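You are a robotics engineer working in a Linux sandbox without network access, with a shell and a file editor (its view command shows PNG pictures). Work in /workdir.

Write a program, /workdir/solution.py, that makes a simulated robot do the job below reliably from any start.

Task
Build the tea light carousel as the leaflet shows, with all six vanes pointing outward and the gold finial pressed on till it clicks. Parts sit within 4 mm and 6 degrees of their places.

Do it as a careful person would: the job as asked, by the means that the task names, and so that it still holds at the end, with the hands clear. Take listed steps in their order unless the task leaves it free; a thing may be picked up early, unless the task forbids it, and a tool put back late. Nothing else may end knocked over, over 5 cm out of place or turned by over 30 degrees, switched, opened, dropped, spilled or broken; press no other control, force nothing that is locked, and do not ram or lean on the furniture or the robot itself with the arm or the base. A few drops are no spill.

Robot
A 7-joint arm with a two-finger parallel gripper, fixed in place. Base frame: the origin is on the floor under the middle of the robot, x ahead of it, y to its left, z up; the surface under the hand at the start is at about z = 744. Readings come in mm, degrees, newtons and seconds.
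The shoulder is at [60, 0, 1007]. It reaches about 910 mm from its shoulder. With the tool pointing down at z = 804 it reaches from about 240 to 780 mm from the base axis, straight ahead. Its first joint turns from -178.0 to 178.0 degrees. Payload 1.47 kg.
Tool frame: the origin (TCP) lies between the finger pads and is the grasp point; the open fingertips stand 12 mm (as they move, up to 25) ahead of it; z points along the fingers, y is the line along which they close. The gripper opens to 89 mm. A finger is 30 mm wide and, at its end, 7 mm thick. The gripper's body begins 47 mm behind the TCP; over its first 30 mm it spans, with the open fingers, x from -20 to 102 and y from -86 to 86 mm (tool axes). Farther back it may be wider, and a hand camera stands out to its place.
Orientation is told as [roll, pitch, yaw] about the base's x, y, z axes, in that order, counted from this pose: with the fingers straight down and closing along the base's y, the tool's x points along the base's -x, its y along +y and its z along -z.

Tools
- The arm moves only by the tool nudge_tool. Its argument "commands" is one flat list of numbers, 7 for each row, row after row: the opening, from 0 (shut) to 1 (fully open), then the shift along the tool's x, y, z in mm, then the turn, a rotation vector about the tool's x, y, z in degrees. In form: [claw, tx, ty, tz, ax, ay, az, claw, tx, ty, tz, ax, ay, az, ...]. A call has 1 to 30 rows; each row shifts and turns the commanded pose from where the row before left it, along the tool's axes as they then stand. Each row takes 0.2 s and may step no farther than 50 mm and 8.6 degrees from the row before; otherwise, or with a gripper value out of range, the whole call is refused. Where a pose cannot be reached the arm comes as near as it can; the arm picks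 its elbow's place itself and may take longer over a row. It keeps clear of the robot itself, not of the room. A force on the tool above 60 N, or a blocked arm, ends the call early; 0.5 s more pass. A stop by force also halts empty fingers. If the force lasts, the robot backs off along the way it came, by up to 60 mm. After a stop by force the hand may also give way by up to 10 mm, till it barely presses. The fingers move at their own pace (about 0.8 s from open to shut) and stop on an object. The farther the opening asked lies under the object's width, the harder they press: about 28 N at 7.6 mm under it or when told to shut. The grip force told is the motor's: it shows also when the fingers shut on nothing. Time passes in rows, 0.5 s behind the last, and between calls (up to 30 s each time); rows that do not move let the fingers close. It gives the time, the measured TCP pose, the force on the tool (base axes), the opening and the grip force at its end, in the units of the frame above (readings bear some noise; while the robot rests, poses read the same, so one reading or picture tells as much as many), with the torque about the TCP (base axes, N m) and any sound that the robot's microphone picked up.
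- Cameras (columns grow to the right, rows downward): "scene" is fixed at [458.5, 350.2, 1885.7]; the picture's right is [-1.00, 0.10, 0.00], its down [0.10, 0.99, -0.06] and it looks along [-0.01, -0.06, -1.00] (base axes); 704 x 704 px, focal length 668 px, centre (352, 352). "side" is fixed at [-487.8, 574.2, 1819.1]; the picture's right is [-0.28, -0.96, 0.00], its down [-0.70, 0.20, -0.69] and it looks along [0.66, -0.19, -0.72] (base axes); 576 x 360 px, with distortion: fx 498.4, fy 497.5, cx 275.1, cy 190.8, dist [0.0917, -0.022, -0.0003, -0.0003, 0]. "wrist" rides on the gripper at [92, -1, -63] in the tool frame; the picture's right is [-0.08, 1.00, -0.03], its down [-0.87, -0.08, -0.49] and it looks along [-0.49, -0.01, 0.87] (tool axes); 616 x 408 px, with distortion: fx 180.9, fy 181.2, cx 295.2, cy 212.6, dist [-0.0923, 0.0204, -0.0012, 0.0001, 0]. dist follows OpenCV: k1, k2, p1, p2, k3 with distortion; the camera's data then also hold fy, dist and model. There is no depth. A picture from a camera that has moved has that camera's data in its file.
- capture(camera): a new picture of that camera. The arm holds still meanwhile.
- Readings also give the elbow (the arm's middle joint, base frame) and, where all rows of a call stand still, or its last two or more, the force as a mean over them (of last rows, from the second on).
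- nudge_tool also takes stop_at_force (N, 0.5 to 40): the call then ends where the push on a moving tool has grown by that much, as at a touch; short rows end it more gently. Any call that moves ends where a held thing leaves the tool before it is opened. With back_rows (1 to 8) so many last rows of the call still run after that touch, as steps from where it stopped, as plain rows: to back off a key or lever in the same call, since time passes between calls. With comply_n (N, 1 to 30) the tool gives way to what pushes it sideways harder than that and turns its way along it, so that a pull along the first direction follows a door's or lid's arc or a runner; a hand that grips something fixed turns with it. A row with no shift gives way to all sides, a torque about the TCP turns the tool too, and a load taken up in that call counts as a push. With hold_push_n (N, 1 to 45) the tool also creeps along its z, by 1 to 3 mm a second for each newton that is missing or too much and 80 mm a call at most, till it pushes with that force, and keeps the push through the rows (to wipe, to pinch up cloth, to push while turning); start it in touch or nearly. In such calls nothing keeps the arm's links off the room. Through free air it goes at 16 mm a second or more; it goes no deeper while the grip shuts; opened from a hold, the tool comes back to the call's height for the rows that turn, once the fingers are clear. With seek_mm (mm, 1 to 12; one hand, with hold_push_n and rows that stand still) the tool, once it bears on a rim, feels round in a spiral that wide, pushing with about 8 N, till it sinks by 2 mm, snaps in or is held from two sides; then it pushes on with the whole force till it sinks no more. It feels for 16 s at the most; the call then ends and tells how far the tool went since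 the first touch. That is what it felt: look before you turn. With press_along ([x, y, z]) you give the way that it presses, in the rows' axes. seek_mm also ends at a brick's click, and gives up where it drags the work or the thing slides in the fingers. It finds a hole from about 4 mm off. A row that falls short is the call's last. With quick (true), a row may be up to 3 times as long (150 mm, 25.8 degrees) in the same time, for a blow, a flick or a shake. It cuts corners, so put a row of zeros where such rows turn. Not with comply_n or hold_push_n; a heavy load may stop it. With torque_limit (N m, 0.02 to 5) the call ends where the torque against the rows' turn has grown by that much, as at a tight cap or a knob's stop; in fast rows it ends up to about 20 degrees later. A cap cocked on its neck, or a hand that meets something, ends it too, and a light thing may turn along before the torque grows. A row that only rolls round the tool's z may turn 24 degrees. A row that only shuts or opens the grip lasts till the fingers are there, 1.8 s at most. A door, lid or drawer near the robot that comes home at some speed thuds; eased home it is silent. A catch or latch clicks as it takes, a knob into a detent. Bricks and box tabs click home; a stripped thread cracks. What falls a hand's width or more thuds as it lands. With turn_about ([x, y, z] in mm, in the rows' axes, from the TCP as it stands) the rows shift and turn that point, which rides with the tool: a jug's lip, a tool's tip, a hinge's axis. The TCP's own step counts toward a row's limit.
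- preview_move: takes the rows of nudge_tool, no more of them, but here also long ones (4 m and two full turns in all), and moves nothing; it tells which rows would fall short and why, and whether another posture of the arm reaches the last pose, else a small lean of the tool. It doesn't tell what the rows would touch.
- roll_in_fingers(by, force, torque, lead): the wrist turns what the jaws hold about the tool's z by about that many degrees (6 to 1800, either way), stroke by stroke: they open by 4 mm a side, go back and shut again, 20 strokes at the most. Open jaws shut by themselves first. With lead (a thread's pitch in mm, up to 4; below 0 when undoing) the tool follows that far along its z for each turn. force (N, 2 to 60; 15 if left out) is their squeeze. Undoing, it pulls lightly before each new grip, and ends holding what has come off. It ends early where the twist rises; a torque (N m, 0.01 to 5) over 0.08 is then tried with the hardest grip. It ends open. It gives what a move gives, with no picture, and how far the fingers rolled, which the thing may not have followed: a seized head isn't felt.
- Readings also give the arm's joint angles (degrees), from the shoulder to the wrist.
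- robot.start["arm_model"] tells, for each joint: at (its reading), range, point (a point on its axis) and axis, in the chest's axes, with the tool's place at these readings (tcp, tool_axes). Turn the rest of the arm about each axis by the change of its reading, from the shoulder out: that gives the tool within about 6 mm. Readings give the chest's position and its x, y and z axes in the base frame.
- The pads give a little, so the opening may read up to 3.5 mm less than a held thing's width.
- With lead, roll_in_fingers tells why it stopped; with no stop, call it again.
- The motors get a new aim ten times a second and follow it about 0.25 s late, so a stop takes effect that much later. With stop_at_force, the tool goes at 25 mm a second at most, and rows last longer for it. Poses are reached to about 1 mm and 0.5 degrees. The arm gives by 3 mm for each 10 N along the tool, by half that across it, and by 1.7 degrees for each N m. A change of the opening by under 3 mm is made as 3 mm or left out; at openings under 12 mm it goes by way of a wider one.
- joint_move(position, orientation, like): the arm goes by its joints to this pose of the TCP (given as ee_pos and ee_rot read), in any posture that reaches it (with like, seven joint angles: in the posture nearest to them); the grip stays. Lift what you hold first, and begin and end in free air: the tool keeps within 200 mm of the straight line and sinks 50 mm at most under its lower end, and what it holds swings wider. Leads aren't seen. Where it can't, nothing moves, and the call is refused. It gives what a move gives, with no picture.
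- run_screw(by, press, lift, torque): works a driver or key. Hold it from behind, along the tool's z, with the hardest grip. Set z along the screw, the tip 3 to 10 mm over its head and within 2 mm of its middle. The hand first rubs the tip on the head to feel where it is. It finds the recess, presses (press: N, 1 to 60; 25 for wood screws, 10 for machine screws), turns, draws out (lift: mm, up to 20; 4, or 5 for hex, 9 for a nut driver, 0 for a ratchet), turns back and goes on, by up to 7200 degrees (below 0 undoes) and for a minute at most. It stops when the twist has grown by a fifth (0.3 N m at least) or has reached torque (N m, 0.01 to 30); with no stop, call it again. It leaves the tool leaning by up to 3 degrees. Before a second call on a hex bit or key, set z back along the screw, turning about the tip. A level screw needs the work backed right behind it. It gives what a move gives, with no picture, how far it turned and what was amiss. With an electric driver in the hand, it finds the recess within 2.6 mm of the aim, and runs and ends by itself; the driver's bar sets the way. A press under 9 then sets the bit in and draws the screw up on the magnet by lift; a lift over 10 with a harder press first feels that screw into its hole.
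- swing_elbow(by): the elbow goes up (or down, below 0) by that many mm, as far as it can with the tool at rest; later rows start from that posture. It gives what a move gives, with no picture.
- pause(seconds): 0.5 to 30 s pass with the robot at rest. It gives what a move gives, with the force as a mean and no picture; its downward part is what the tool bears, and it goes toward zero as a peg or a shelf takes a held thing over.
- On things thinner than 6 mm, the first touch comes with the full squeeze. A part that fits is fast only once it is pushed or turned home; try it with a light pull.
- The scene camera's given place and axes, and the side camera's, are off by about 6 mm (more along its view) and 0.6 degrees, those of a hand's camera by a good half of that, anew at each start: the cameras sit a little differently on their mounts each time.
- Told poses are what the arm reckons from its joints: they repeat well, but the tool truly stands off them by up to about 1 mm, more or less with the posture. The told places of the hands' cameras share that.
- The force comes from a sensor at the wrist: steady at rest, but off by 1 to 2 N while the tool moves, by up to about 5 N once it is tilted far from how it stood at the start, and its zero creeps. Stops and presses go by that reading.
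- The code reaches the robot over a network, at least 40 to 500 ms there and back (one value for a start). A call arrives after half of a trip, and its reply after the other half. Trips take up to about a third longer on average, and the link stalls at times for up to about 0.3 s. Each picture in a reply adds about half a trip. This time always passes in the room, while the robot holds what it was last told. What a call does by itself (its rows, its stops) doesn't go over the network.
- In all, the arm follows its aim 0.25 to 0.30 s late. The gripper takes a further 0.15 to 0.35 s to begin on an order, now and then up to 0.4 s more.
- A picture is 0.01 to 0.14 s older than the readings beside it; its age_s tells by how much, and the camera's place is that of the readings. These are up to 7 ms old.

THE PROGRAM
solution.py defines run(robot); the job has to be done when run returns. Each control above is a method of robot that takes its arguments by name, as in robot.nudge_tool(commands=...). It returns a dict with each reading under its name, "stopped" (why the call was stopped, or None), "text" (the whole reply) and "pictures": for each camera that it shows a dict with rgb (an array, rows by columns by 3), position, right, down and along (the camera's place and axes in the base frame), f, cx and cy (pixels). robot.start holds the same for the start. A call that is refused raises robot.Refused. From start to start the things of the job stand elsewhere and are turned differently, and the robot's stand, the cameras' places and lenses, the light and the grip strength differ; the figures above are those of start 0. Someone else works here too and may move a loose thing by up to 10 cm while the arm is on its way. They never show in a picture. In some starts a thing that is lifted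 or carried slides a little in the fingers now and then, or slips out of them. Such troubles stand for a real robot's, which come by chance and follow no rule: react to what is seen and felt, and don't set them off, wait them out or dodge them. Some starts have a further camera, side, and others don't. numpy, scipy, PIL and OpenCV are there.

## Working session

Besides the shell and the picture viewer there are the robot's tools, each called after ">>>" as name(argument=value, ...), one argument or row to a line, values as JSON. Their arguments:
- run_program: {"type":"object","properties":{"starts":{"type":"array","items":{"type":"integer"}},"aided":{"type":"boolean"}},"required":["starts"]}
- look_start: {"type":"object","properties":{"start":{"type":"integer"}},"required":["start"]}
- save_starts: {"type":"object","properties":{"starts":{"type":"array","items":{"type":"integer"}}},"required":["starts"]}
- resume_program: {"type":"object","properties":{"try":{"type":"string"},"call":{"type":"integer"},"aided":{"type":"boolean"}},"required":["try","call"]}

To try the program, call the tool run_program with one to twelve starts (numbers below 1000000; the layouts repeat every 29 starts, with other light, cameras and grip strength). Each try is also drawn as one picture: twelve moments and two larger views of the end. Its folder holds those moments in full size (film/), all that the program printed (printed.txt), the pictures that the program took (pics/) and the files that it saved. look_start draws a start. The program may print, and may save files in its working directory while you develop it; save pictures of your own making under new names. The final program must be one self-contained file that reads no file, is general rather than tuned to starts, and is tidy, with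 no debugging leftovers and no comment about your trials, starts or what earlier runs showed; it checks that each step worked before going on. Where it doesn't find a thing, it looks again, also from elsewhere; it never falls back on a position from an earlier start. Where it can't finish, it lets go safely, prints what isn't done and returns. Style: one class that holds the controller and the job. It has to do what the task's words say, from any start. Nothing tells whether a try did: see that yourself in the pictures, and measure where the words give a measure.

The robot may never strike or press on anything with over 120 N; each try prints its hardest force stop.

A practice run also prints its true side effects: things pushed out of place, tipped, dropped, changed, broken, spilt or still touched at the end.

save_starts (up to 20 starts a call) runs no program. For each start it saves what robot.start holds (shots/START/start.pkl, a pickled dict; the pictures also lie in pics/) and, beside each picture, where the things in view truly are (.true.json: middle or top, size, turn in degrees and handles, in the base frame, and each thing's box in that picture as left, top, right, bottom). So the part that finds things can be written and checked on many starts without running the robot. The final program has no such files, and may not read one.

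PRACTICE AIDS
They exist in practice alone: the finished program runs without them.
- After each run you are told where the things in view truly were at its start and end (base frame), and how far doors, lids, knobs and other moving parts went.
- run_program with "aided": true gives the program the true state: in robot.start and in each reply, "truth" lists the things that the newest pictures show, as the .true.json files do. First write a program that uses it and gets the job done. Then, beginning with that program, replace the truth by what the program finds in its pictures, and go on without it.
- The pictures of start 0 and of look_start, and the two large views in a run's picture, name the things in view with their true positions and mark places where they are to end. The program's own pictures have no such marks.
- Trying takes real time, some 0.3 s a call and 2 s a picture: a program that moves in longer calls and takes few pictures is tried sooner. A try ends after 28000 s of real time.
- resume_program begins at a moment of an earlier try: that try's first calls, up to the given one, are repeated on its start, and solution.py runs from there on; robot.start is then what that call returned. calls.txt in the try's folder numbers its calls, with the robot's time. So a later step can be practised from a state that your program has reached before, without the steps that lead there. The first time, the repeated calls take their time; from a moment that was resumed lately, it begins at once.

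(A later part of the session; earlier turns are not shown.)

View /workdir/v/a.png

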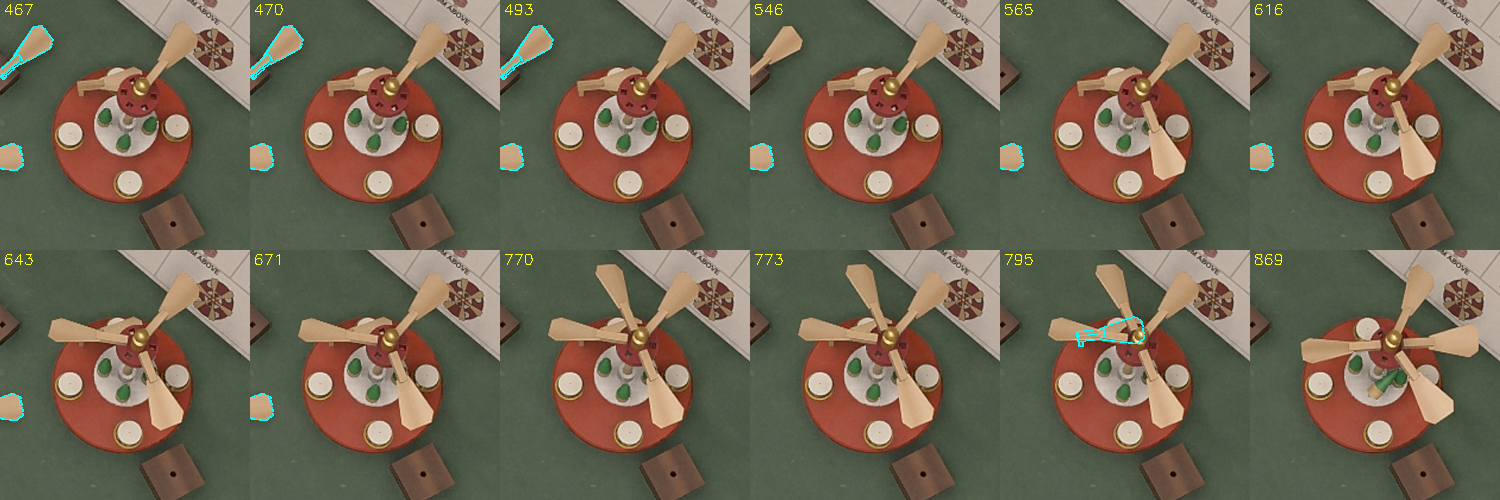

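```bash
cd /workdir; dev/w 37 91 822 846; dev/x "
R=Run((37,91));ns=[n for n,e in R.L.items() if e['cam']=='wrist' and 826<n<860];print(ns)
near([(37,91,n,'turntable',130) for n in ns[-8:]],360,4)
"; sed -n '/^class View/,$p' dev/view.py
```

```text
822 recognise vane {} True 0.86 [540. 378. 768.] [0.32 0.23 0. ] 0.86
822 plan True inf cpu 0.2
822 plan False inf cpu 1.8
822 TURN vane -45.35
822 plan False 5.82 az 50 z [-0. -0.01 -1. ] gc 2.2 cpu 0.4
827 recognise vane {} True 0.977 [583. 284. 945.] [1.39 0.35 0. ] 1.0
827 plan False 5.07 az 50 z [-0. -0.01 -1. ] gc 2.4 cpu 0.4
830 feel True off [-0.34 0.29 -0.44] F [-1.3, -1.0, 0.3]
831 fingers 0.0 11.2 27.9 F [-1.3, -0.8, 0.3]
833 fingers 15.64 16.0 0.1 F [-1.1, -1.0, 0.4]
834 ===== vane
834 plan True 20.19 az -178 z [ 0.15 -0.51 -0.85] gc 2.9 cpu 0.8
841 recognise vane {} True 0.88 [540. 377. 768.] [ 0.06 -0.71 -0.01] 0.86
841 plan True 21.33 az -177 z [ 0.16 -0.51 -0.85] gc 2.5 cpu 0.8
844 feel True off [-0.09 0.15 0.04] F [-1.5, -0.7, 0.0]
845 fingers 0.0 11.2 27.7 F [-1.3, -0.8, 0.3]
[827, 829, 838, 841, 843, 846, 853, 855]
class View:
    """One picture with its camera; the columns of R are right, down and along."""

    def __init__(self, picture):
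        self.rgb = np.asarray(picture["rgb"], np.float32)
        self.size = np.array(self.rgb.shape[1::-1])
        self.at = np.array(picture["position"], float)
        self.R = Rotation.from_matrix(np.stack([picture[k] for k in ("right", "down", "along")], 1)).as_matrix()
        self.f = np.array([picture["f"], picture.get("fy", picture["f"])], float)
        self.centre = np.array([picture["cx"], picture["cy"]], float) - 0.5
        self.dist = np.array(picture.get("dist", np.zeros(5)), float)
        radii = np.linspace(0, 3, 301)
        bent = radii * (1 + radii**2 * (self.dist[0] + radii**2 * (self.dist[1] + radii**2 * self.dist[4])))
        sound = np.cumprod((np.gradient(bent, radii) > 0.3) & (bent < 0.9 * self.size.max() / self.f[0])) > 0
        self.widest = radii[sound][-1]
        self.robot = []

    def moved(self, pose):
        other = copy.copy(self)
        other.at, other.R = pose.p, pose.R
        return other

    @property
    def pose(self):
        return Pose(self.at, self.R)

    def behind(self, blockers):
        """The same picture with more that stands in the way."""
        other = copy.copy(self)
        other.robot = [*self.robot, *blockers]
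        return other

    def within(self, frame):
        """The same picture with everything told in another frame."""
        other = self.moved(frame.inv() @ self.pose)
        other.robot = [(shape, frame.inv() @ pose) for shape, pose in self.robot]
        return other

    def project(self, points):
        c = (points - self.at) @ self.R
        depth = np.maximum(c[..., 2], np.hypot(c[..., 0], c[..., 1]) / 6 + 1e-6)
        x, y = c[..., 0] / depth, c[..., 1] / depth
        k1, k2, p1, p2, k3 = self.dist
        r2 = np.minimum(x * x + y * y, self.widest**2)
        k = 1 + r2 * (k1 + r2 * (k2 + r2 * k3))
        bent = np.stack([x * k + 2 * p1 * x * y + p2 * (r2 + 2 * x * x),
                         y * k + p1 * (r2 + 2 * y * y) + 2 * p2 * x * y], -1)
        return bent * self.f + self.centre

    def rays(self, pixels):
        bent = ((np.asarray(pixels, float) - self.centre) / self.f).reshape(-1, 1, 2)
        xy = cv2.undistortPointsIter(bent, np.eye(3), self.dist, None, None, (cv2.TERM_CRITERIA_COUNT, 20, 0))[:, 0]
        return unit(np.c_[xy, np.ones(len(xy))] @ self.R.T)

    def on_level(self, pixels, z):
        """Where the pixels' rays come down to a height; far away for those that do not."""
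        rays = self.rays(pixels)
        return self.at + rays * (abs(self.at[2] - z) / np.maximum(-rays[:, 2:], 1e-3))

    def shows(self, points, border=4):
        pixels = self.project(points)
        ahead = (points - self.at) @ self.R[:, 2] > 8
        return ahead & ((pixels >= border) & (pixels < self.size - 1 - border)).all(-1)

    def pixels_per_mm(self, point):
        return self.f[0] / max((point - self.at) @ self.R[:, 2], 40)

    @cached_property
    def paints(self):
        """For each colour class, how likely each pixel is of it. A sheen on gold or brown counts with it."""
        logs = np.log(cv2.GaussianBlur(self.rgb, (0, 0), 0.7) + 4)
        tones = np.dstack([logs[..., 0] - logs[..., 1], logs[..., 2] - logs[..., 1], logs[..., 1]])
        some = tones[::3, ::3].reshape(-1, 3)
        green = some[(some[:, 0] + 0.35 * some[:, 1] < -0.11) & (some[:, 1] > -0.55) & (some[:, 2] > 3.4)]
        tones -= np.median(green, 0) if len(green) > 200 else np.array([-0.18, -0.25, 4.45], np.float32)
        odds = {}
        for name, mean, spread in PAINTS:
            away = (((tones - np.float32(mean)) / np.float32(spread)) ** 2).sum(2)
            odds[name] = odds.get(name, 0) + (1 + away / 12) ** -7.5 / np.float32(np.prod(spread))
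        odds["white"] += 1e3 * (self.rgb.min(2) > 232)
        total = sum(odds.values()) + 1e-12
        paints = {name: odd / total for name, odd in odds.items()}
        near_gold = np.minimum(1, 4 * cv2.GaussianBlur(paints["gold"], (0, 0), 2.5))
        near_brown = np.minimum(1, 4 * cv2.GaussianBlur(paints["brown"], (0, 0), 6))
        paints["brown"] += (paints["wood"] + paints["white"]) * near_brown * np.clip((0.5 - tones[..., 2]) / 0.15, 0, 1)
        paints["gold"], paints["wood"] = paints["gold"] + paints["wood"] * near_gold, paints["wood"] + 0.7 * paints["gold"]
        return paints

    def painted(self, paint):
        """The picture with nothing in it but one colour's patches."""
        other = copy.copy(self)
        other.rgb = np.dstack([200 * (self.paints[paint] > 0.3)] * 3).astype(np.float32)
        other.rgb = cv2.GaussianBlur(cv2.morphologyEx(other.rgb, cv2.MORPH_CLOSE, np.ones((9, 9))), (0, 0), 1)
        return other

    def table_mask(self):
        felt = cv2.morphologyEx((self.paints["table"] > 0.5).astype(np.uint8), cv2.MORPH_OPEN, np.ones((9, 9)))
        _, labels, stats, _ = cv2.connectedComponentsWithStats(felt)
        areas, mask = stats[1:, cv2.CC_STAT_AREA], np.zeros_like(felt)
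        if len(areas):
            large = np.isin(labels, 1 + np.flatnonzero(areas > 0.1 * areas.max()))
            cv2.fillConvexPoly(mask, cv2.convexHull(cv2.findNonZero(large.astype(np.uint8))), 1)
        return mask > 0

    def balls_mask(self, centres, radii):
        mask = np.zeros(self.size[::-1], np.uint8)
        for centre, radius in zip(centres, radii):
            cv2.circle(mask, self.project(centre).astype(int).tolist(), int(radius * self.pixels_per_mm(centre)), 1, -1)
        return mask > 0

    def outline(self, bodies, pose, pad=0):
        """The mask of convex bodies, given by their points, and the pixel of its corner."""
        hulls = [np.clip(self.project(pose(points)), -200, self.size + 200) for points in bodies]
        corner = np.floor(np.vstack(hulls).min(0)).astype(int) - pad
        size = np.ceil(np.vstack(hulls).max(0)).astype(int) + pad + 1 - corner
        fine = np.zeros(3 * size[::-1], np.uint8)
        for hull in hulls:
            cv2.fillConvexPoly(fine, cv2.convexHull(np.round(3 * (hull - corner) + 1).astype(np.int32)), 1)
        return fine[1::3, 1::3] > 0, corner

    def covered_by(self, solids, pose, grow):
        bodies = [np.vstack([solid.corners, solid.edges[::5, 0]]) for solid in solids]
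        bodies = [points[unit(pose(points) - self.at) @ self.R[:, 2] > 0.15] for points in bodies]
        if not any(map(len, bodies)):
            return np.zeros(self.size[::-1], bool)
        mask, corner = self.outline(filter(len, bodies), pose, grow)
        return crop(grown(mask, grow).astype(np.uint8), -corner, self.size) > 0

    def gripper_mask(self, grow):
        shape, pose = self.robot[0]
        return self.covered_by(shape.solids, pose, grow)

    def share(self, kind, pose, hidden, paint=None):
        """The share of a thing's outline that has its colour, or another; nan where the place does not show."""
        mask, corner = self.outline(kind.face(pose), pose)
        shown = mask & (crop((~hidden).astype(np.uint8), corner, mask.shape[::-1]) > 0)
        painted = crop(self.paints[paint or kind.paint], corner, mask.shape[::-1])
        return painted[shown].mean() if shown.sum() > 0.5 * mask.sum() else np.nan

    def lacks(self, thing, hidden, least):
        """Whether a thing has left its place: a part's colour is missing there, or the table shows in another's."""
        if thing.name in STEPS:
            return self.share(thing.kind, thing.pose, hidden) < least
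        return 1 - self.share(thing.kind, thing.pose, hidden, "table") < least + 0.2

    def is_plain(self, solid, pose):
        """Whether the picture is smooth where a small body ought to show; None if that is out of sight."""
        logs = np.log(self.rgb.mean(2) + 4)
        detail = np.abs(cv2.GaussianBlur(logs, (0, 0), 0.9) - cv2.GaussianBlur(logs, (0, 0), 2.0))
        mask = self.covered_by([solid], pose, 0)
        shown = mask & ~self.gripper_mask(4)
        return detail[shown].max() < 0.033 if shown.sum() > 0.9 * mask.sum() else None

    def slide(self, kind, pose, likeness, reach):
        """Slides a thing on its level to where its colour fills its outline best; gives the score too."""
        middle = pose(np.vstack(kind.face(pose)).mean(0))
        zoom = self.pixels_per_mm(middle)
        rim, reach = int(np.clip(4 * zoom, 2, 6)), int(np.ceil(reach * zoom))
        mask, corner = self.outline(kind.face(pose), pose, rim)
        ring = grown(mask, rim) & ~mask
        kernel = (mask / max(mask.sum(), 1) - 0.7 * ring / max(ring.sum(), 1)).astype(np.float32)
        window = crop(likeness, corner - reach, np.array(mask.shape[::-1]) + 2 * reach)
        _, score, _, best = cv2.minMaxLoc(cv2.matchTemplate(window, kernel, cv2.TM_CCORR))
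        pixel = self.project(middle)
        before, after = self.on_level([pixel, pixel + best - reach], middle[2])
        return score, pose.shifted((after - before) * [1, 1, 0])

    def match_edges(self, points, tangents, reach):
        """For model edge points: the picture's nearest edge as an offset along a normal, a weight, a polarity."""
        pixels = self.project(points)
        along = unit(self.project(points + 0.2 * tangents) - pixels)
        across = along[:, ::-1] * [1, -1]
        span = np.ceil(2 * reach + 1.5)
        steps = np.arange(-span, span + 0.1, 0.5)
        grid = (pixels[:, None, None] + steps[:, None, None] * across[:, None, None]
                + np.array([-1.0, 0, 1])[:, None] * along[:, None, None])
        colours = sample(self.rgb, grid).mean(2)
        change = colours[:, 2:] - colours[:, :-2]
        grey = change.mean(2)
        slope = np.sqrt(grey**2 + 2 * ((change - grey[..., None]) ** 2).sum(2))
        steps, before, here, after = steps[2:-2], slope[:, :-2], slope[:, 1:-1], slope[:, 2:]
        merit = np.where((here >= before) & (here > after), here / (here + 15), 0) * np.exp(-0.5 * (steps / reach) ** 2)
        peak = np.arange(len(points)), merit.argmax(1)
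        a, b, c = before[peak], here[peak], after[peak]
        offset = steps[peak[1]] + 0.25 * np.clip((c - a) / np.maximum(2 * b - a - c, 1e-6), -1, 1)
        weight = np.clip((b - 3) / 9, 0, 1) * (merit[peak] > 0)
        pairs = cKDTree(pixels).query_pairs(4.0, output_type="ndarray")
        i, j = pairs.T
        apart = np.abs(((pixels[i] - pixels[j]) * across[i]).sum(1))
        alone = np.ones(len(points))
        alone[pairs[(np.abs((along[i] * along[j]).sum(1)) > 0.9) & (apart > 0.8) & (apart < 2.8)]] = 0.3
        return offset, across, weight, alone, grey[:, 1:-1][peak] / np.maximum(b, 1e-6)

    def edge_motion(self, points, across, pivot):
        """Pixels that edge points move along their normals for a twist of their body."""
        pixels = self.project(points)
        pull = np.stack([((self.project(points + 0.01 * e) - pixels) * across).sum(1) / 0.01 for e in np.eye(3)], 1)
        return np.hstack([pull, np.radians(np.cross(points - pivot, pull))])

    def best_turn(self, kind, pose, blockers, shape=None):
        """The turn of a round thing about its axis at which its holes, pegs, rings or, in its shape, riders show."""
        shape, period, scores = shape or kind.shape, 360 if shape else kind.period, []
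        angles = np.arange(-period / 2, period / 2, 2.5)
        for turned in (pose @ Pose(R=rz(angle)) for angle in angles):
            index = shape.seen_edges(turned, self, [*self.robot, *blockers], shape.paints != kind.paint)
            if len(index) < 12:
                scores.append(0)
                continue
            offset, _, weight, _, _ = self.match_edges(turned(shape.edges[index, 0]), shape.edges[index, 1] @ turned.R.T, 1.5)
            scores.append((weight * np.exp(-((offset / 1.5) ** 2))).sum() / (len(index) + 10))
        return pose @ Pose(R=rz(angles[np.argmax(scores - np.abs(angles) / 5000)]))

    def search(self, kind, likeness, level):
        """Scored poses for a kind of thing at the patches of its colour, the best for each patch and way of lying."""
        count, labels, stats, middles = cv2.connectedComponentsWithStats((likeness > 0.5).astype(np.uint8))
        found = []
        for stat, middle in zip(stats[1:], middles[1:]):
            for rest in kind.rests if stat[cv2.CC_STAT_AREA] >= 12 else ():
                centre = rest(max(kind.face(rest), key=lambda points: np.ptp(points, axis=0).sum()).mean(0))
                spot = self.on_level([middle], level + centre[2])[0]
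                if np.linalg.norm(spot - self.at) > 2500:
                    continue

                def lying(yaw):
                    return Pose(spot, rz(yaw)) @ rest.shifted(-centre)

                if not 0.3 < stat[cv2.CC_STAT_AREA] / max(self.outline(kind.face(rest), lying(0))[0].sum(), 1) < 5:
                    continue
                yaws = kind.yaws(rest, spot)
                tries = [self.slide(kind, lying(yaw), likeness, 4 + 0.4 * kind.shape.radius) for yaw in yaws]
                pose = best(tries)[1]
                pivot = pose(kind.shape.middle)
                turns = [Pose(pivot, rz(a)) @ pose.shifted(-pivot) for a in ([0] if len(yaws) == 1 else range(-6, 7, 2))]
                found.append(best(self.slide(kind, p, likeness, 8) for p in turns))
        return found


def fit(views, shape, pose, spread, blockers=(), prior=None, reaches=(3, 2, 1.5, 1, 1)):
    """Lays a shape's edges on those in the pictures.

    spread is how far each twist may stray from the prior, or a matrix whose columns are such twists.
    The support is the share of the edges that the pictures bear out; supports tells it for each."""
    prior, stiffness = prior or pose, 25 * np.eye(7)
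    spread = np.diag(spread) if np.ndim(spread) == 1 else spread
    stiffness[:6, :6] = np.linalg.inv(spread @ spread.T)
    for step, reach in enumerate(reaches):
        if step % 2 == 0:
            seen = [shape.seen_edges(pose, view, [*view.robot, *blockers]) for view in views]
        information = stiffness.copy()
        pull = -stiffness @ np.r_[pose.p - prior.p, turn_of(pose.R @ prior.R.T), 0]
        borne, expected = np.zeros(len(views)), np.full(len(views), 5.0)
        for number, (view, index) in enumerate(zip(views, seen)):
            if len(index) < 12:
                continue
            points = pose(shape.edges[index, 0])
            offset, across, weight, alone, polarity = view.match_edges(points, shape.edges[index, 1] @ pose.R.T, reach)
            borne[number] = (alone * weight * np.exp(-((offset / 0.8) ** 2))).sum()
            expected[number] += alone.sum()
            weight = alone * weight / (1 + (offset / (0.6 * reach)) ** 2) ** 2
            weight *= 4 * min(1, 80 / max(weight.sum(), 1))
            J = np.c_[view.edge_motion(points, across, pose.p), polarity]
            information += J.T @ (J * weight[:, None])
            pull += J.T @ (weight * offset)
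        pose = pose.twisted(np.linalg.solve(information, pull)[:6])
    return Fit(pose, borne.sum() / expected.sum(), borne / expected, np.linalg.inv(information)[:6, :6])
```

View /workdir/v/a.png

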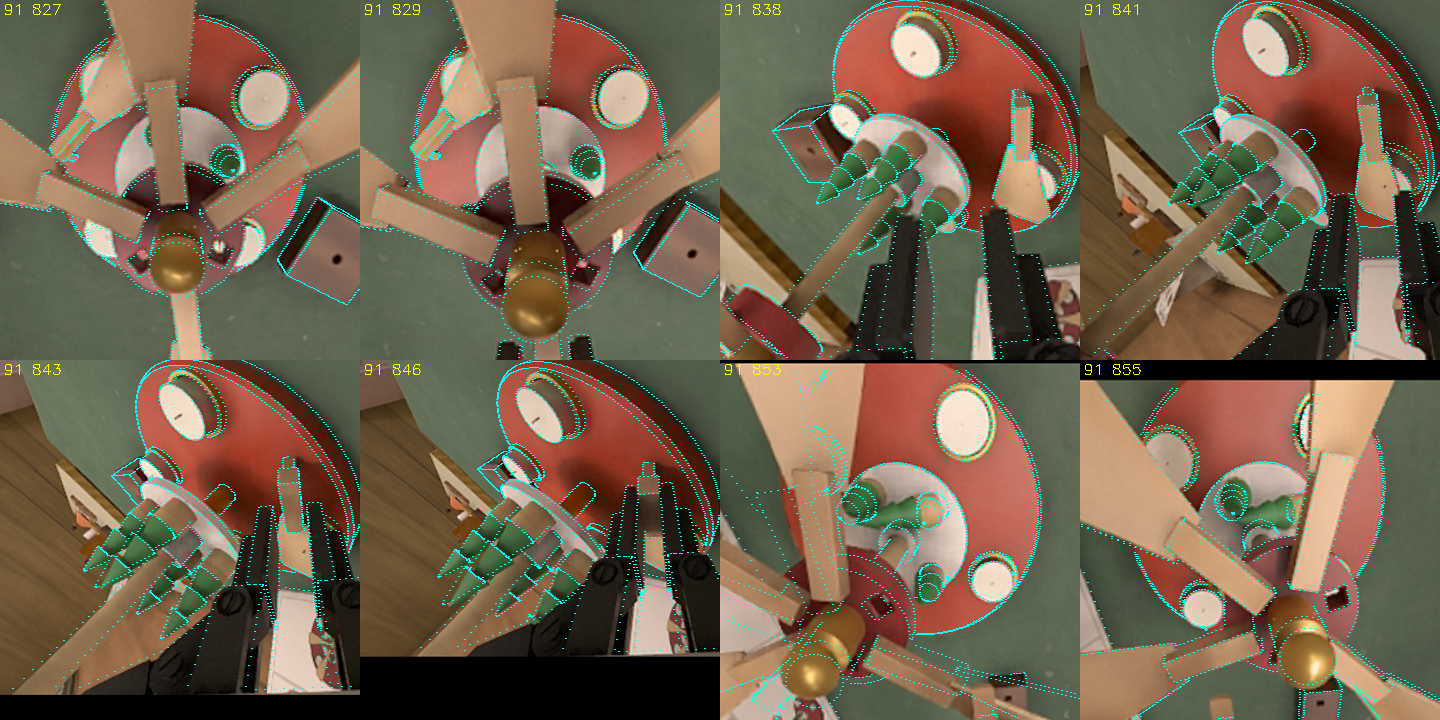

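```bash
cd /workdir; cp -r dev /tmp/dev_037; wc -l dev/*.py; cat dev/head.py dev/job1.py
```

```text
    36 dev/base.py
    32 dev/col.py
   145 dev/dbg.py
    67 dev/dims.py
    14 dev/dims2.py
    17 dev/dims3.py
    21 dev/dims4.py
    11 dev/ed.py
    22 dev/expl.py
    36 dev/fit0.py
   134 dev/geom.py
   138 dev/head.py
   238 dev/job1.py
   391 dev/job2.py
   550 dev/job3.py
    87 dev/kin.py
     7 dev/mk.py
     7 dev/mont.py
   248 dev/shapes.py
    21 dev/t1.py
     7 dev/t10.py
    19 dev/t11.py
    12 dev/t12.py
    41 dev/t13.py
    18 dev/t14.py
    20 dev/t2.py
    13 dev/t3.py
     9 dev/t4.py
    32 dev/t5.py
     8 dev/t6.py
    16 dev/t7.py
     8 dev/t8.py
    24 dev/t9.py
    81 dev/tl.py
   284 dev/view.py
    38 dev/view0.py
  2852 total
"""Builds the tea light carousel: tea lights, spindle, turntable, trees, hub, finial and vanes.

The scene camera finds the things by their colours. The wrist camera then lays a model's edges on each part
before it is picked, while it is held and after it is let go. Parts are lowered into their seats by feel.
"""
import copy
import re
from collections import Counter, namedtuple
from contextlib import suppress
from functools import cached_property, lru_cache, partial
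from itertools import islice, product

import cv2
import numpy as np
from scipy.optimize import least_squares
from scipy.spatial import ConvexHull, cKDTree
from scipy.spatial.transform import Rotation

UP = np.array([0.0, 0.0, 1.0])
FINGERS_DOWN = np.diag([-1.0, 1.0, -1.0])
FULL_OPENING = 88.8

# The robot's own mast, which the elbow has to keep away from.
MAST = np.array([-100.0, 165.0])

# The kit's measures in mm for a base of 224 mm, each from its part's own origin.
BASE_TOP, RING_TOP, SOCKET_TOP, RING_ORBIT = 19.7, 24.5, 49.5, 85.0
SPINDLE_FOOT, COLLAR_TOP, SHAFT_TOP, PIN_TOP, BLOCK_TOP = 34.0, 7.0, 141.6, 171.1, 40.0
DISC_TOP, PEG_TOP, PEG_ORBIT = 5.9, 14.6, 35.0
HUB_TOP, HOLE_ORBIT, FINIAL_TOP, BALL_RADIUS = 15.8, 20.0, 44.9, 9.65
STEM_HALF, VANE_PEG = 5.9, 19.4

# Colour classes: mean and spread of log(R/G), log(B/G) and log(G), each taken against the table's.
PAINTS = [
    ("table", (0.00, 0.00, 0.00), (0.06, 0.09, 0.25)),
    ("table", (0.04, -0.03, -0.45), (0.07, 0.11, 0.35)),
    ("green", (-0.47, -0.46, 0.00), (0.17, 0.19, 0.45)),
    ("red", (1.10, 0.18, -0.50), (0.22, 0.16, 0.42)),
    ("red", (0.72, 0.13, 0.05), (0.11, 0.12, 0.24)),
    ("wood", (0.37, -0.09, 0.55), (0.07, 0.10, 0.25)),
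    ("wood", (0.43, -0.24, 0.15), (0.07, 0.11, 0.28)),
    ("brown", (0.50, 0.00, -0.45), (0.10, 0.13, 0.36)),
    ("brown", (0.41, 0.07, 0.00), (0.06, 0.08, 0.22)),
    ("gold", (0.45, -0.85, 0.20), (0.12, 0.35, 0.50)),
    ("white", (0.22, 0.15, 0.75), (0.05, 0.08, 0.28)),
    ("grey", (0.18, 0.15, -0.40), (0.07, 0.10, 0.70)),
]

ROUND = ("base", "turntable", "hub", "spindle", "tea light", "tree", "finial")
DISCS = ("hub", "tea light")
TALL = ("leaflet", "base", "block", "spindle")

# How far a thing may stray in x, y, z (mm) and about them (degrees), on the table or on other things.
SLIDING = (5, 5, 0.05, 0.02, 0.02, 5)
LEANING = (5, 5, 5, 8, 8, 5)

# Openings against a part's width: to let go of it, and the steps in which to shut on a tea light's thin cup.
RELEASE, GENTLY = 5.0, np.array([1.0, -4.0, -7.0])

# Where a part is offered to its seat, in mm toward the camera and across; a new look precedes each group.
SEARCH = ([(0, 0)], [(0, 0), (1.3, 0), (-1.3, 0)], [(0, 1.3), (0, -1.3), (2.6, 0), (-2.6, 0)])

# How often one step is begun; a failure counts twice.
TRIES = 26

Fit = namedtuple("Fit", "pose support supports covariance")

# The tool's pose in the part's frame; short is how far above its seat the part has to be let go,
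# and swing is how the part moves as the jaws shut on it.
Grasp = namedtuple("Grasp", "pose width opening short cost firm swing", defaults=[None])

# The leaflet's steps in their order: where each part sits on its bearer, and how deep it goes in.
Seat = namedtuple("Seat", "bearer height orbit depth")
STEPS = {
    "tea light": Seat("base", BASE_TOP, RING_ORBIT, RING_TOP - BASE_TOP),
    "spindle": Seat("base", BASE_TOP + SPINDLE_FOOT, 0, SOCKET_TOP - BASE_TOP),
    "turntable": Seat("spindle", COLLAR_TOP, 0, PIN_TOP - COLLAR_TOP),
    "tree": Seat("turntable", DISC_TOP, PEG_ORBIT, PEG_TOP - DISC_TOP),
    "hub": Seat("spindle", SHAFT_TOP, 0, PIN_TOP - SHAFT_TOP),
    "finial": Seat("hub", HUB_TOP, 0, PIN_TOP - SHAFT_TOP - HUB_TOP),
    "vane": Seat("hub", HUB_TOP + STEM_HALF, HOLE_ORBIT, VANE_PEG - STEM_HALF),
}


class Trouble(Exception):
    """A step did not go as planned."""


# A picture that shows nothing of use can also end in an empty mask or a singular fit.
TROUBLES = (Trouble, ValueError, cv2.error)


def unit(v):
    return v / np.maximum(np.linalg.norm(v, axis=-1, keepdims=True), 1e-12)


def best(scored):
    """Of (score, anything) pairs, the one with the highest score."""
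    return max(scored, key=lambda pair: pair[0])


def turn(vector):
    """Rotation matrix of a rotation vector in degrees."""
    return Rotation.from_rotvec(vector, degrees=True).as_matrix()


def turn_of(R):
    return Rotation.from_matrix(R).as_rotvec(degrees=True)


def rx(a):
    return turn([a, 0, 0])


def ry(a):
    return turn([0, a, 0])


def rz(a):
    return turn([0, 0, a])


def toward(azimuth):
    a = np.radians(azimuth)
    return np.stack([np.cos(a), np.sin(a), 0 * a], -1)


def azimuth_of(v):
    return float(np.degrees(np.arctan2(v[1], v[0])))


def wrap(angle, period=360.0):
    return (angle + period / 2) % period - period / 2


def hand(azimuth, lean=0.0):
    """Fingers down with the camera toward the azimuth; a positive lean lowers the camera."""
    return rz(azimuth) @ np.diag([1.0, -1.0, -1.0]) @ ry(-lean)
def above(pose, height):
    """A tool pose drawn back as nearly upward as its pads can slide off a thing."""
    return pose.shifted(height * unit(UP - pose.R[2, 1] * pose.R[:, 1]))


def beside(pose, ahead, across):
    """A tool pose shifted on its level, toward its camera and along the way its fingers close."""
    side = unit(pose.R[:, 1] * [1, 1, 0])
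    return pose.shifted(ahead * np.cross(UP, side) + across * side)


def apart(a, b):
    """Distance and angle between two poses."""
    return np.linalg.norm(a.p - b.p), np.linalg.norm(turn_of(a.R.T @ b.R))


def between(a, b, shift, angle=8.0):
    """Poses on the straight way from a to b, at most so far apart; the last one is b."""
    distance, swing = np.linalg.norm(b.p - a.p), turn_of(a.R.T @ b.R)
    count = int(np.ceil(max(1, distance / shift, np.linalg.norm(swing) / angle)))
    return [Pose(a.p + (b.p - a.p) * k / count, a.R @ turn(swing * k / count)) for k in range(1, count + 1)]


class Carousel:
    """The controller and the job."""

    def __init__(self, robot):
        self.robot, self.arm = robot, Arm(robot.start)
        self.note(robot.start)
        self.aim, self.opening = self.tool, FULL_OPENING
        self.camera = self.tool.inv() @ View(robot.start["pictures"]["wrist"]).pose
        self.mounts = {"wrist": Pose(), "scene": Pose()}
        self.scale, self.level = 0.97, 744.0
        self.kinds = make_kinds(self.scale)
        self.things, self.table = [], None
        self.held = self.in_hand = self.grasp = self.hold = None
        self.calibrated = self.clicked = self.upright = False
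        self.mirages, self.failures, self.chance = [], 0, np.random.default_rng(0)

    # ---- Moving ----

    def note(self, reply):
        R = Rotation.from_euler("xyz", reply["ee_rot"], degrees=True).as_matrix() @ FINGERS_DOWN
        self.reply, self.tool = reply, Pose(reply["ee_pos"], R)
        self.joints, self.width = np.array(reply["joint angles"], float), reply["gripper_width"]
        if re.search(r"heard:.*(snap|click)", reply["text"]):
            self.clicked |= any(finial.bearer or finial is self.held for finial in self.all("finial"))

    def follow(self, path, **options):
        """Takes the tool through poses, a row for each. Tells whether it got to the last."""
        for first in range(0, len(path), 30):
            rows = []
            for pose in path[first:first + 30]:
                step = self.aim.inv() @ pose
                rows += [np.clip(self.opening / FULL_OPENING, 0, 1), *step.p, *turn_of(step.R)]
                self.aim = pose
            try:
                self.note(self.robot.nudge_tool(commands=[float(v) for v in rows], **options))
            except self.robot.Refused as refusal:
                self.aim = self.tool
                raise Trouble(f"a move was refused ({refusal})") from refusal
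            distance, angle = apart(self.aim, self.tool)
            if self.reply["stopped"] or distance > 6 or angle > 3:
                self.aim = self.tool
                return False
        return True

    def rest(self, rows=2):
        self.follow([self.aim] * rows)

    def glide(self, *waypoints, pace=45.0, exactly=True):
        """Moves through free air and comes to rest."""
        if all(max(apart(self.aim, waypoint)) < 0.05 for waypoint in waypoints):
            return
        path = [self.aim]
        for waypoint in waypoints:
            path += between(path[-1], waypoint, pace)
        arrived, stopped = self.follow(path[1:] + path[-1:] * 2), self.reply["stopped"]
        self.check_hold()
        if stopped or exactly and not arrived:
            raise Trouble(f"the arm did not get through ({stopped or 'out of reach'})")
        self.aim = self.aim.twisted(0.4 * np.r_[self.tool.p - self.aim.p, turn_of(self.tool.R @ self.aim.R.T)])

    def feel(self, *legs, force=4.0):
        """Moves along (pose, mm per row) legs until the tool touches. Tells whether the way was free."""
        path = [self.aim]
        for pose, pace in legs:
            path += between(path[-1], pose, pace)
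        free = self.follow(path[1:], stop_at_force=force)
        self.check_hold()
        return free

    def set_fingers(self, opening):
        self.opening = opening
        self.rest(1)

    def check_hold(self):
        """Notices when the held part is gone. The grip also slackens briefly in a slide, so a doubt is read again."""
        for _ in range(3):
            if not self.held or self.reply["grip_force"] > 0.9 and self.width > 0.4 * self.grasp.width:
                return
            self.rest(3)
        lost, self.held = self.held, None
        self.things.remove(lost)
        raise Trouble(f"the {lost.name} left the fingers")

    def route(self, goal):
        """Three clear legs to a goal: up, across as low as can be, and down. From a tight spot it steps aside first."""
        (posture,), (awkward,) = self.arm.solve(goal.p, goal.R)

        def no_worse(leg):
            gap = self.least_gap(*leg[0])
            return self.is_clear(leg, min(gap - 0.5, 0.4 * gap, 5))

        for aside in (0 * UP, *(50 * toward(np.arange(0, 360, 45)))) if np.isfinite(awkward) else ():
            step = [(self.aim, self.joints), *self.straight(self.aim, self.aim.shifted(aside))]
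            for height in (0, 110, 150, 190, 230, 270, 310, 370, 440, 510) if no_worse(step) else ():
                up, down = self.rise(*step[-1], height), self.rise(goal, posture, height)
                across = self.sweep(up[-1][1], down[-1][1])
                if self.is_clear(across, 20) and no_worse(up) and no_worse(down):
                    return up, across, down
        raise Trouble("no clear way was found")

    def travel(self, goal):
        """Goes to a pose by a clear way. A load is carried gently, in rows."""
        up, across, down = self.route(goal)
        lead, rows = [pose for pose, _ in up], across[2::2]
        length = int(np.ceil(len(rows) / np.ceil(len(rows) / 15)))
        for first in range(0, len(rows), length):
            leg = rows[first:first + length]
            by_joints = length > 4 and not self.held
            self.glide(*lead, *[pose for pose, _ in leg if not by_joints], exactly=False)
            if not self.take_posture(*leg[-1]):
                self.glide(*[pose for pose, _ in (leg if by_joints else leg[-1:])])
            lead = []
        self.glide(*[pose for pose, _ in down[-2:0:-1]], goal)

    def straight(self, start, end):
        """Tool poses and postures on a short straight way near the tool; none if it leaves the reach."""
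        way = between(start, end, 12)
        postures, awkward = self.arm.solve([pose.p for pose in way], [pose.R for pose in way], self.joints)
        return list(zip(way, postures)) if np.isfinite(awkward[len(way) // 2:]).all() else []

    def take_posture(self, pose, posture):
        """Goes to a pose by the joints, unless the arm is there in about that posture. Tells whether it is there."""
        elbows = self.arm.forward([self.joints, posture])[0][:, 3]
        alike = np.linalg.norm(elbows[1] - elbows[0]) < 50 and np.abs(self.joints - posture)[3:].max() < 20
        if not (alike and max(apart(self.tool, pose)) < 4) and self.is_clear(self.sweep(self.joints, posture), 10):
            orientation = Rotation.from_matrix(pose.R @ FINGERS_DOWN).as_euler("xyz", degrees=True)
            with suppress(self.robot.Refused):
                self.note(self.robot.joint_move(position=pose.p.tolist(), orientation=orientation.tolist(), like=posture.tolist()))
                self.aim = pose if max(apart(self.tool, pose)) < 4 and not self.reply["stopped"] else self.tool
                self.check_hold()
                if self.reply["stopped"]:
                    raise Trouble(f"the arm did not get through ({self.reply['stopped']})")
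        return max(apart(self.tool, pose)) < 6

    def sweep(self, start, end):
        """An odd number of tool poses and postures while all joints turn evenly."""
        tips = self.arm.forward(np.linspace(start, end, 9))
        shift = np.linalg.norm(np.diff(tips[0][:, -1], axis=0), axis=1).max()
        angle = np.linalg.norm(turn_of(tips[2][1:] @ tips[2][:-1].transpose(0, 2, 1)), axis=1).max()
        postures = np.linspace(start, end, 2 * int(8 * max(shift / 42, angle / 7.5)) + 3)
        points, _, axes = self.arm.forward(postures)
        return [(Pose(p, R), q) for p, R, q in zip(points[:, -1], axes, postures)]

    def rise(self, pose, posture, height):
        """Tool poses and postures on the way up to a height over the table, drawn in where the reach ends."""
        lift = max(0, self.level + height - pose.p[2])
        tops = [pose.raised(by) for by in np.linspace(0, lift, 1 + int(np.ceil(lift / 40)))]
        postures = self.arm.solve([top.p for top in tops], [top.R for top in tops], posture)[0]
        points, _, axes = self.arm.forward(postures)
        return list(zip([pose] + [Pose(p, R) for p, R in zip(points[1:, -1], axes[1:])], postures))

    # ---- Room ----

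    def all(self, name):
        return [thing for thing in self.things if thing.name == name]

    def loose(self, name):
        return [thing for thing in self.all(name) if thing.bearer is None]

    def the(self, name):
        if not self.all(name):
            raise Trouble(f"the {name} was not found")
        return self.all(name)[0]

    @lru_cache(maxsize=None)
    def hand_points(self, opening):
        """Points on the gripper and its camera, each with a margin."""
        housing = self.camera([0, 0, -15])
        surface = skin(gripper_shape(opening).solids)
        bracket = np.linspace([30, 0, -125], housing, 9)
        margins = np.clip((tip_ahead(opening) - 20 - surface[:, 2]) / 15, 0, 2.5)
        return np.vstack([surface, bracket, housing]), np.r_[margins, np.full(9, 11), 25]

    def gaps(self, tool, posture, opening, ignore=None, laden=False):
        """How near the robot comes to the table and to each thing, up to 25 mm."""
        points, margins = self.hand_points(round(opening))
        centres, radii = self.arm.balls(posture)
        points, margins = np.vstack([tool(points), centres]), np.r_[margins, radii]
        if laden and self.held:
            load = (tool @ self.in_hand)(self.held.kind.shape.edges[::5, 0])
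            points, margins = np.vstack([points, load]), np.r_[margins, np.zeros(len(load))]
        heights = points[:, 2] - margins - self.level
        points, margins = points[heights < 290], margins[heights < 290]
        return np.array([min(heights.min(), 25)] + [thing.distance(points, margins, 25) for thing in self.things
                                                    if thing is not ignore and thing is not self.held])

    def least_gap(self, tool, posture):
        return self.gaps(tool, posture, max(self.width, self.opening), laden=True).min()

    def is_clear(self, leg, least):
        return all(self.least_gap(pose, posture) >= least for pose, posture in leg)

    def choose(self, options, ignore=None, lift=65.0, least=1.0, further=None):
        """The cost and index of the best of some (tool pose, opening, cost) options, by posture and free room.

        After failures the choice is varied."""
        count = len(options)
        poses = [pose for pose, _, _ in options]
        poses += [above(pose, lift) for pose in poses]
        postures, awkward = self.arm.solve([pose.p for pose in poses], [pose.R for pose in poses])
        bounds = np.maximum(awkward[:count], awkward[count:]) + [cost for _, _, cost in options]
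        bounds += max(self.failures - 1, 0) * 2 * self.chance.random(count)
        keep, scored = 40 if further else 1, []
        for index in np.argsort(bounds):
            if not np.isfinite(bounds[index]) or len(scored) >= keep and bounds[index] >= scored[keep - 1][0]:
                break
            gaps = self.gaps(poses[index], postures[index], options[index][1], ignore)
            if gaps.min() >= least and lift:
                gaps = np.minimum(gaps, self.gaps(poses[count + index], postures[count + index], options[index][1], ignore))
            if gaps.min() >= least:
                scored = sorted(scored + [(bounds[index] + (8 / gaps - 8 / 25).sum(), index)])
        if further:
            totals = ((cost + further(index), index) for cost, index in scored)
            scored = sorted(islice((total for total in totals if np.isfinite(total[0])), 25))
        return scored[0] if scored else (np.inf, None)
```

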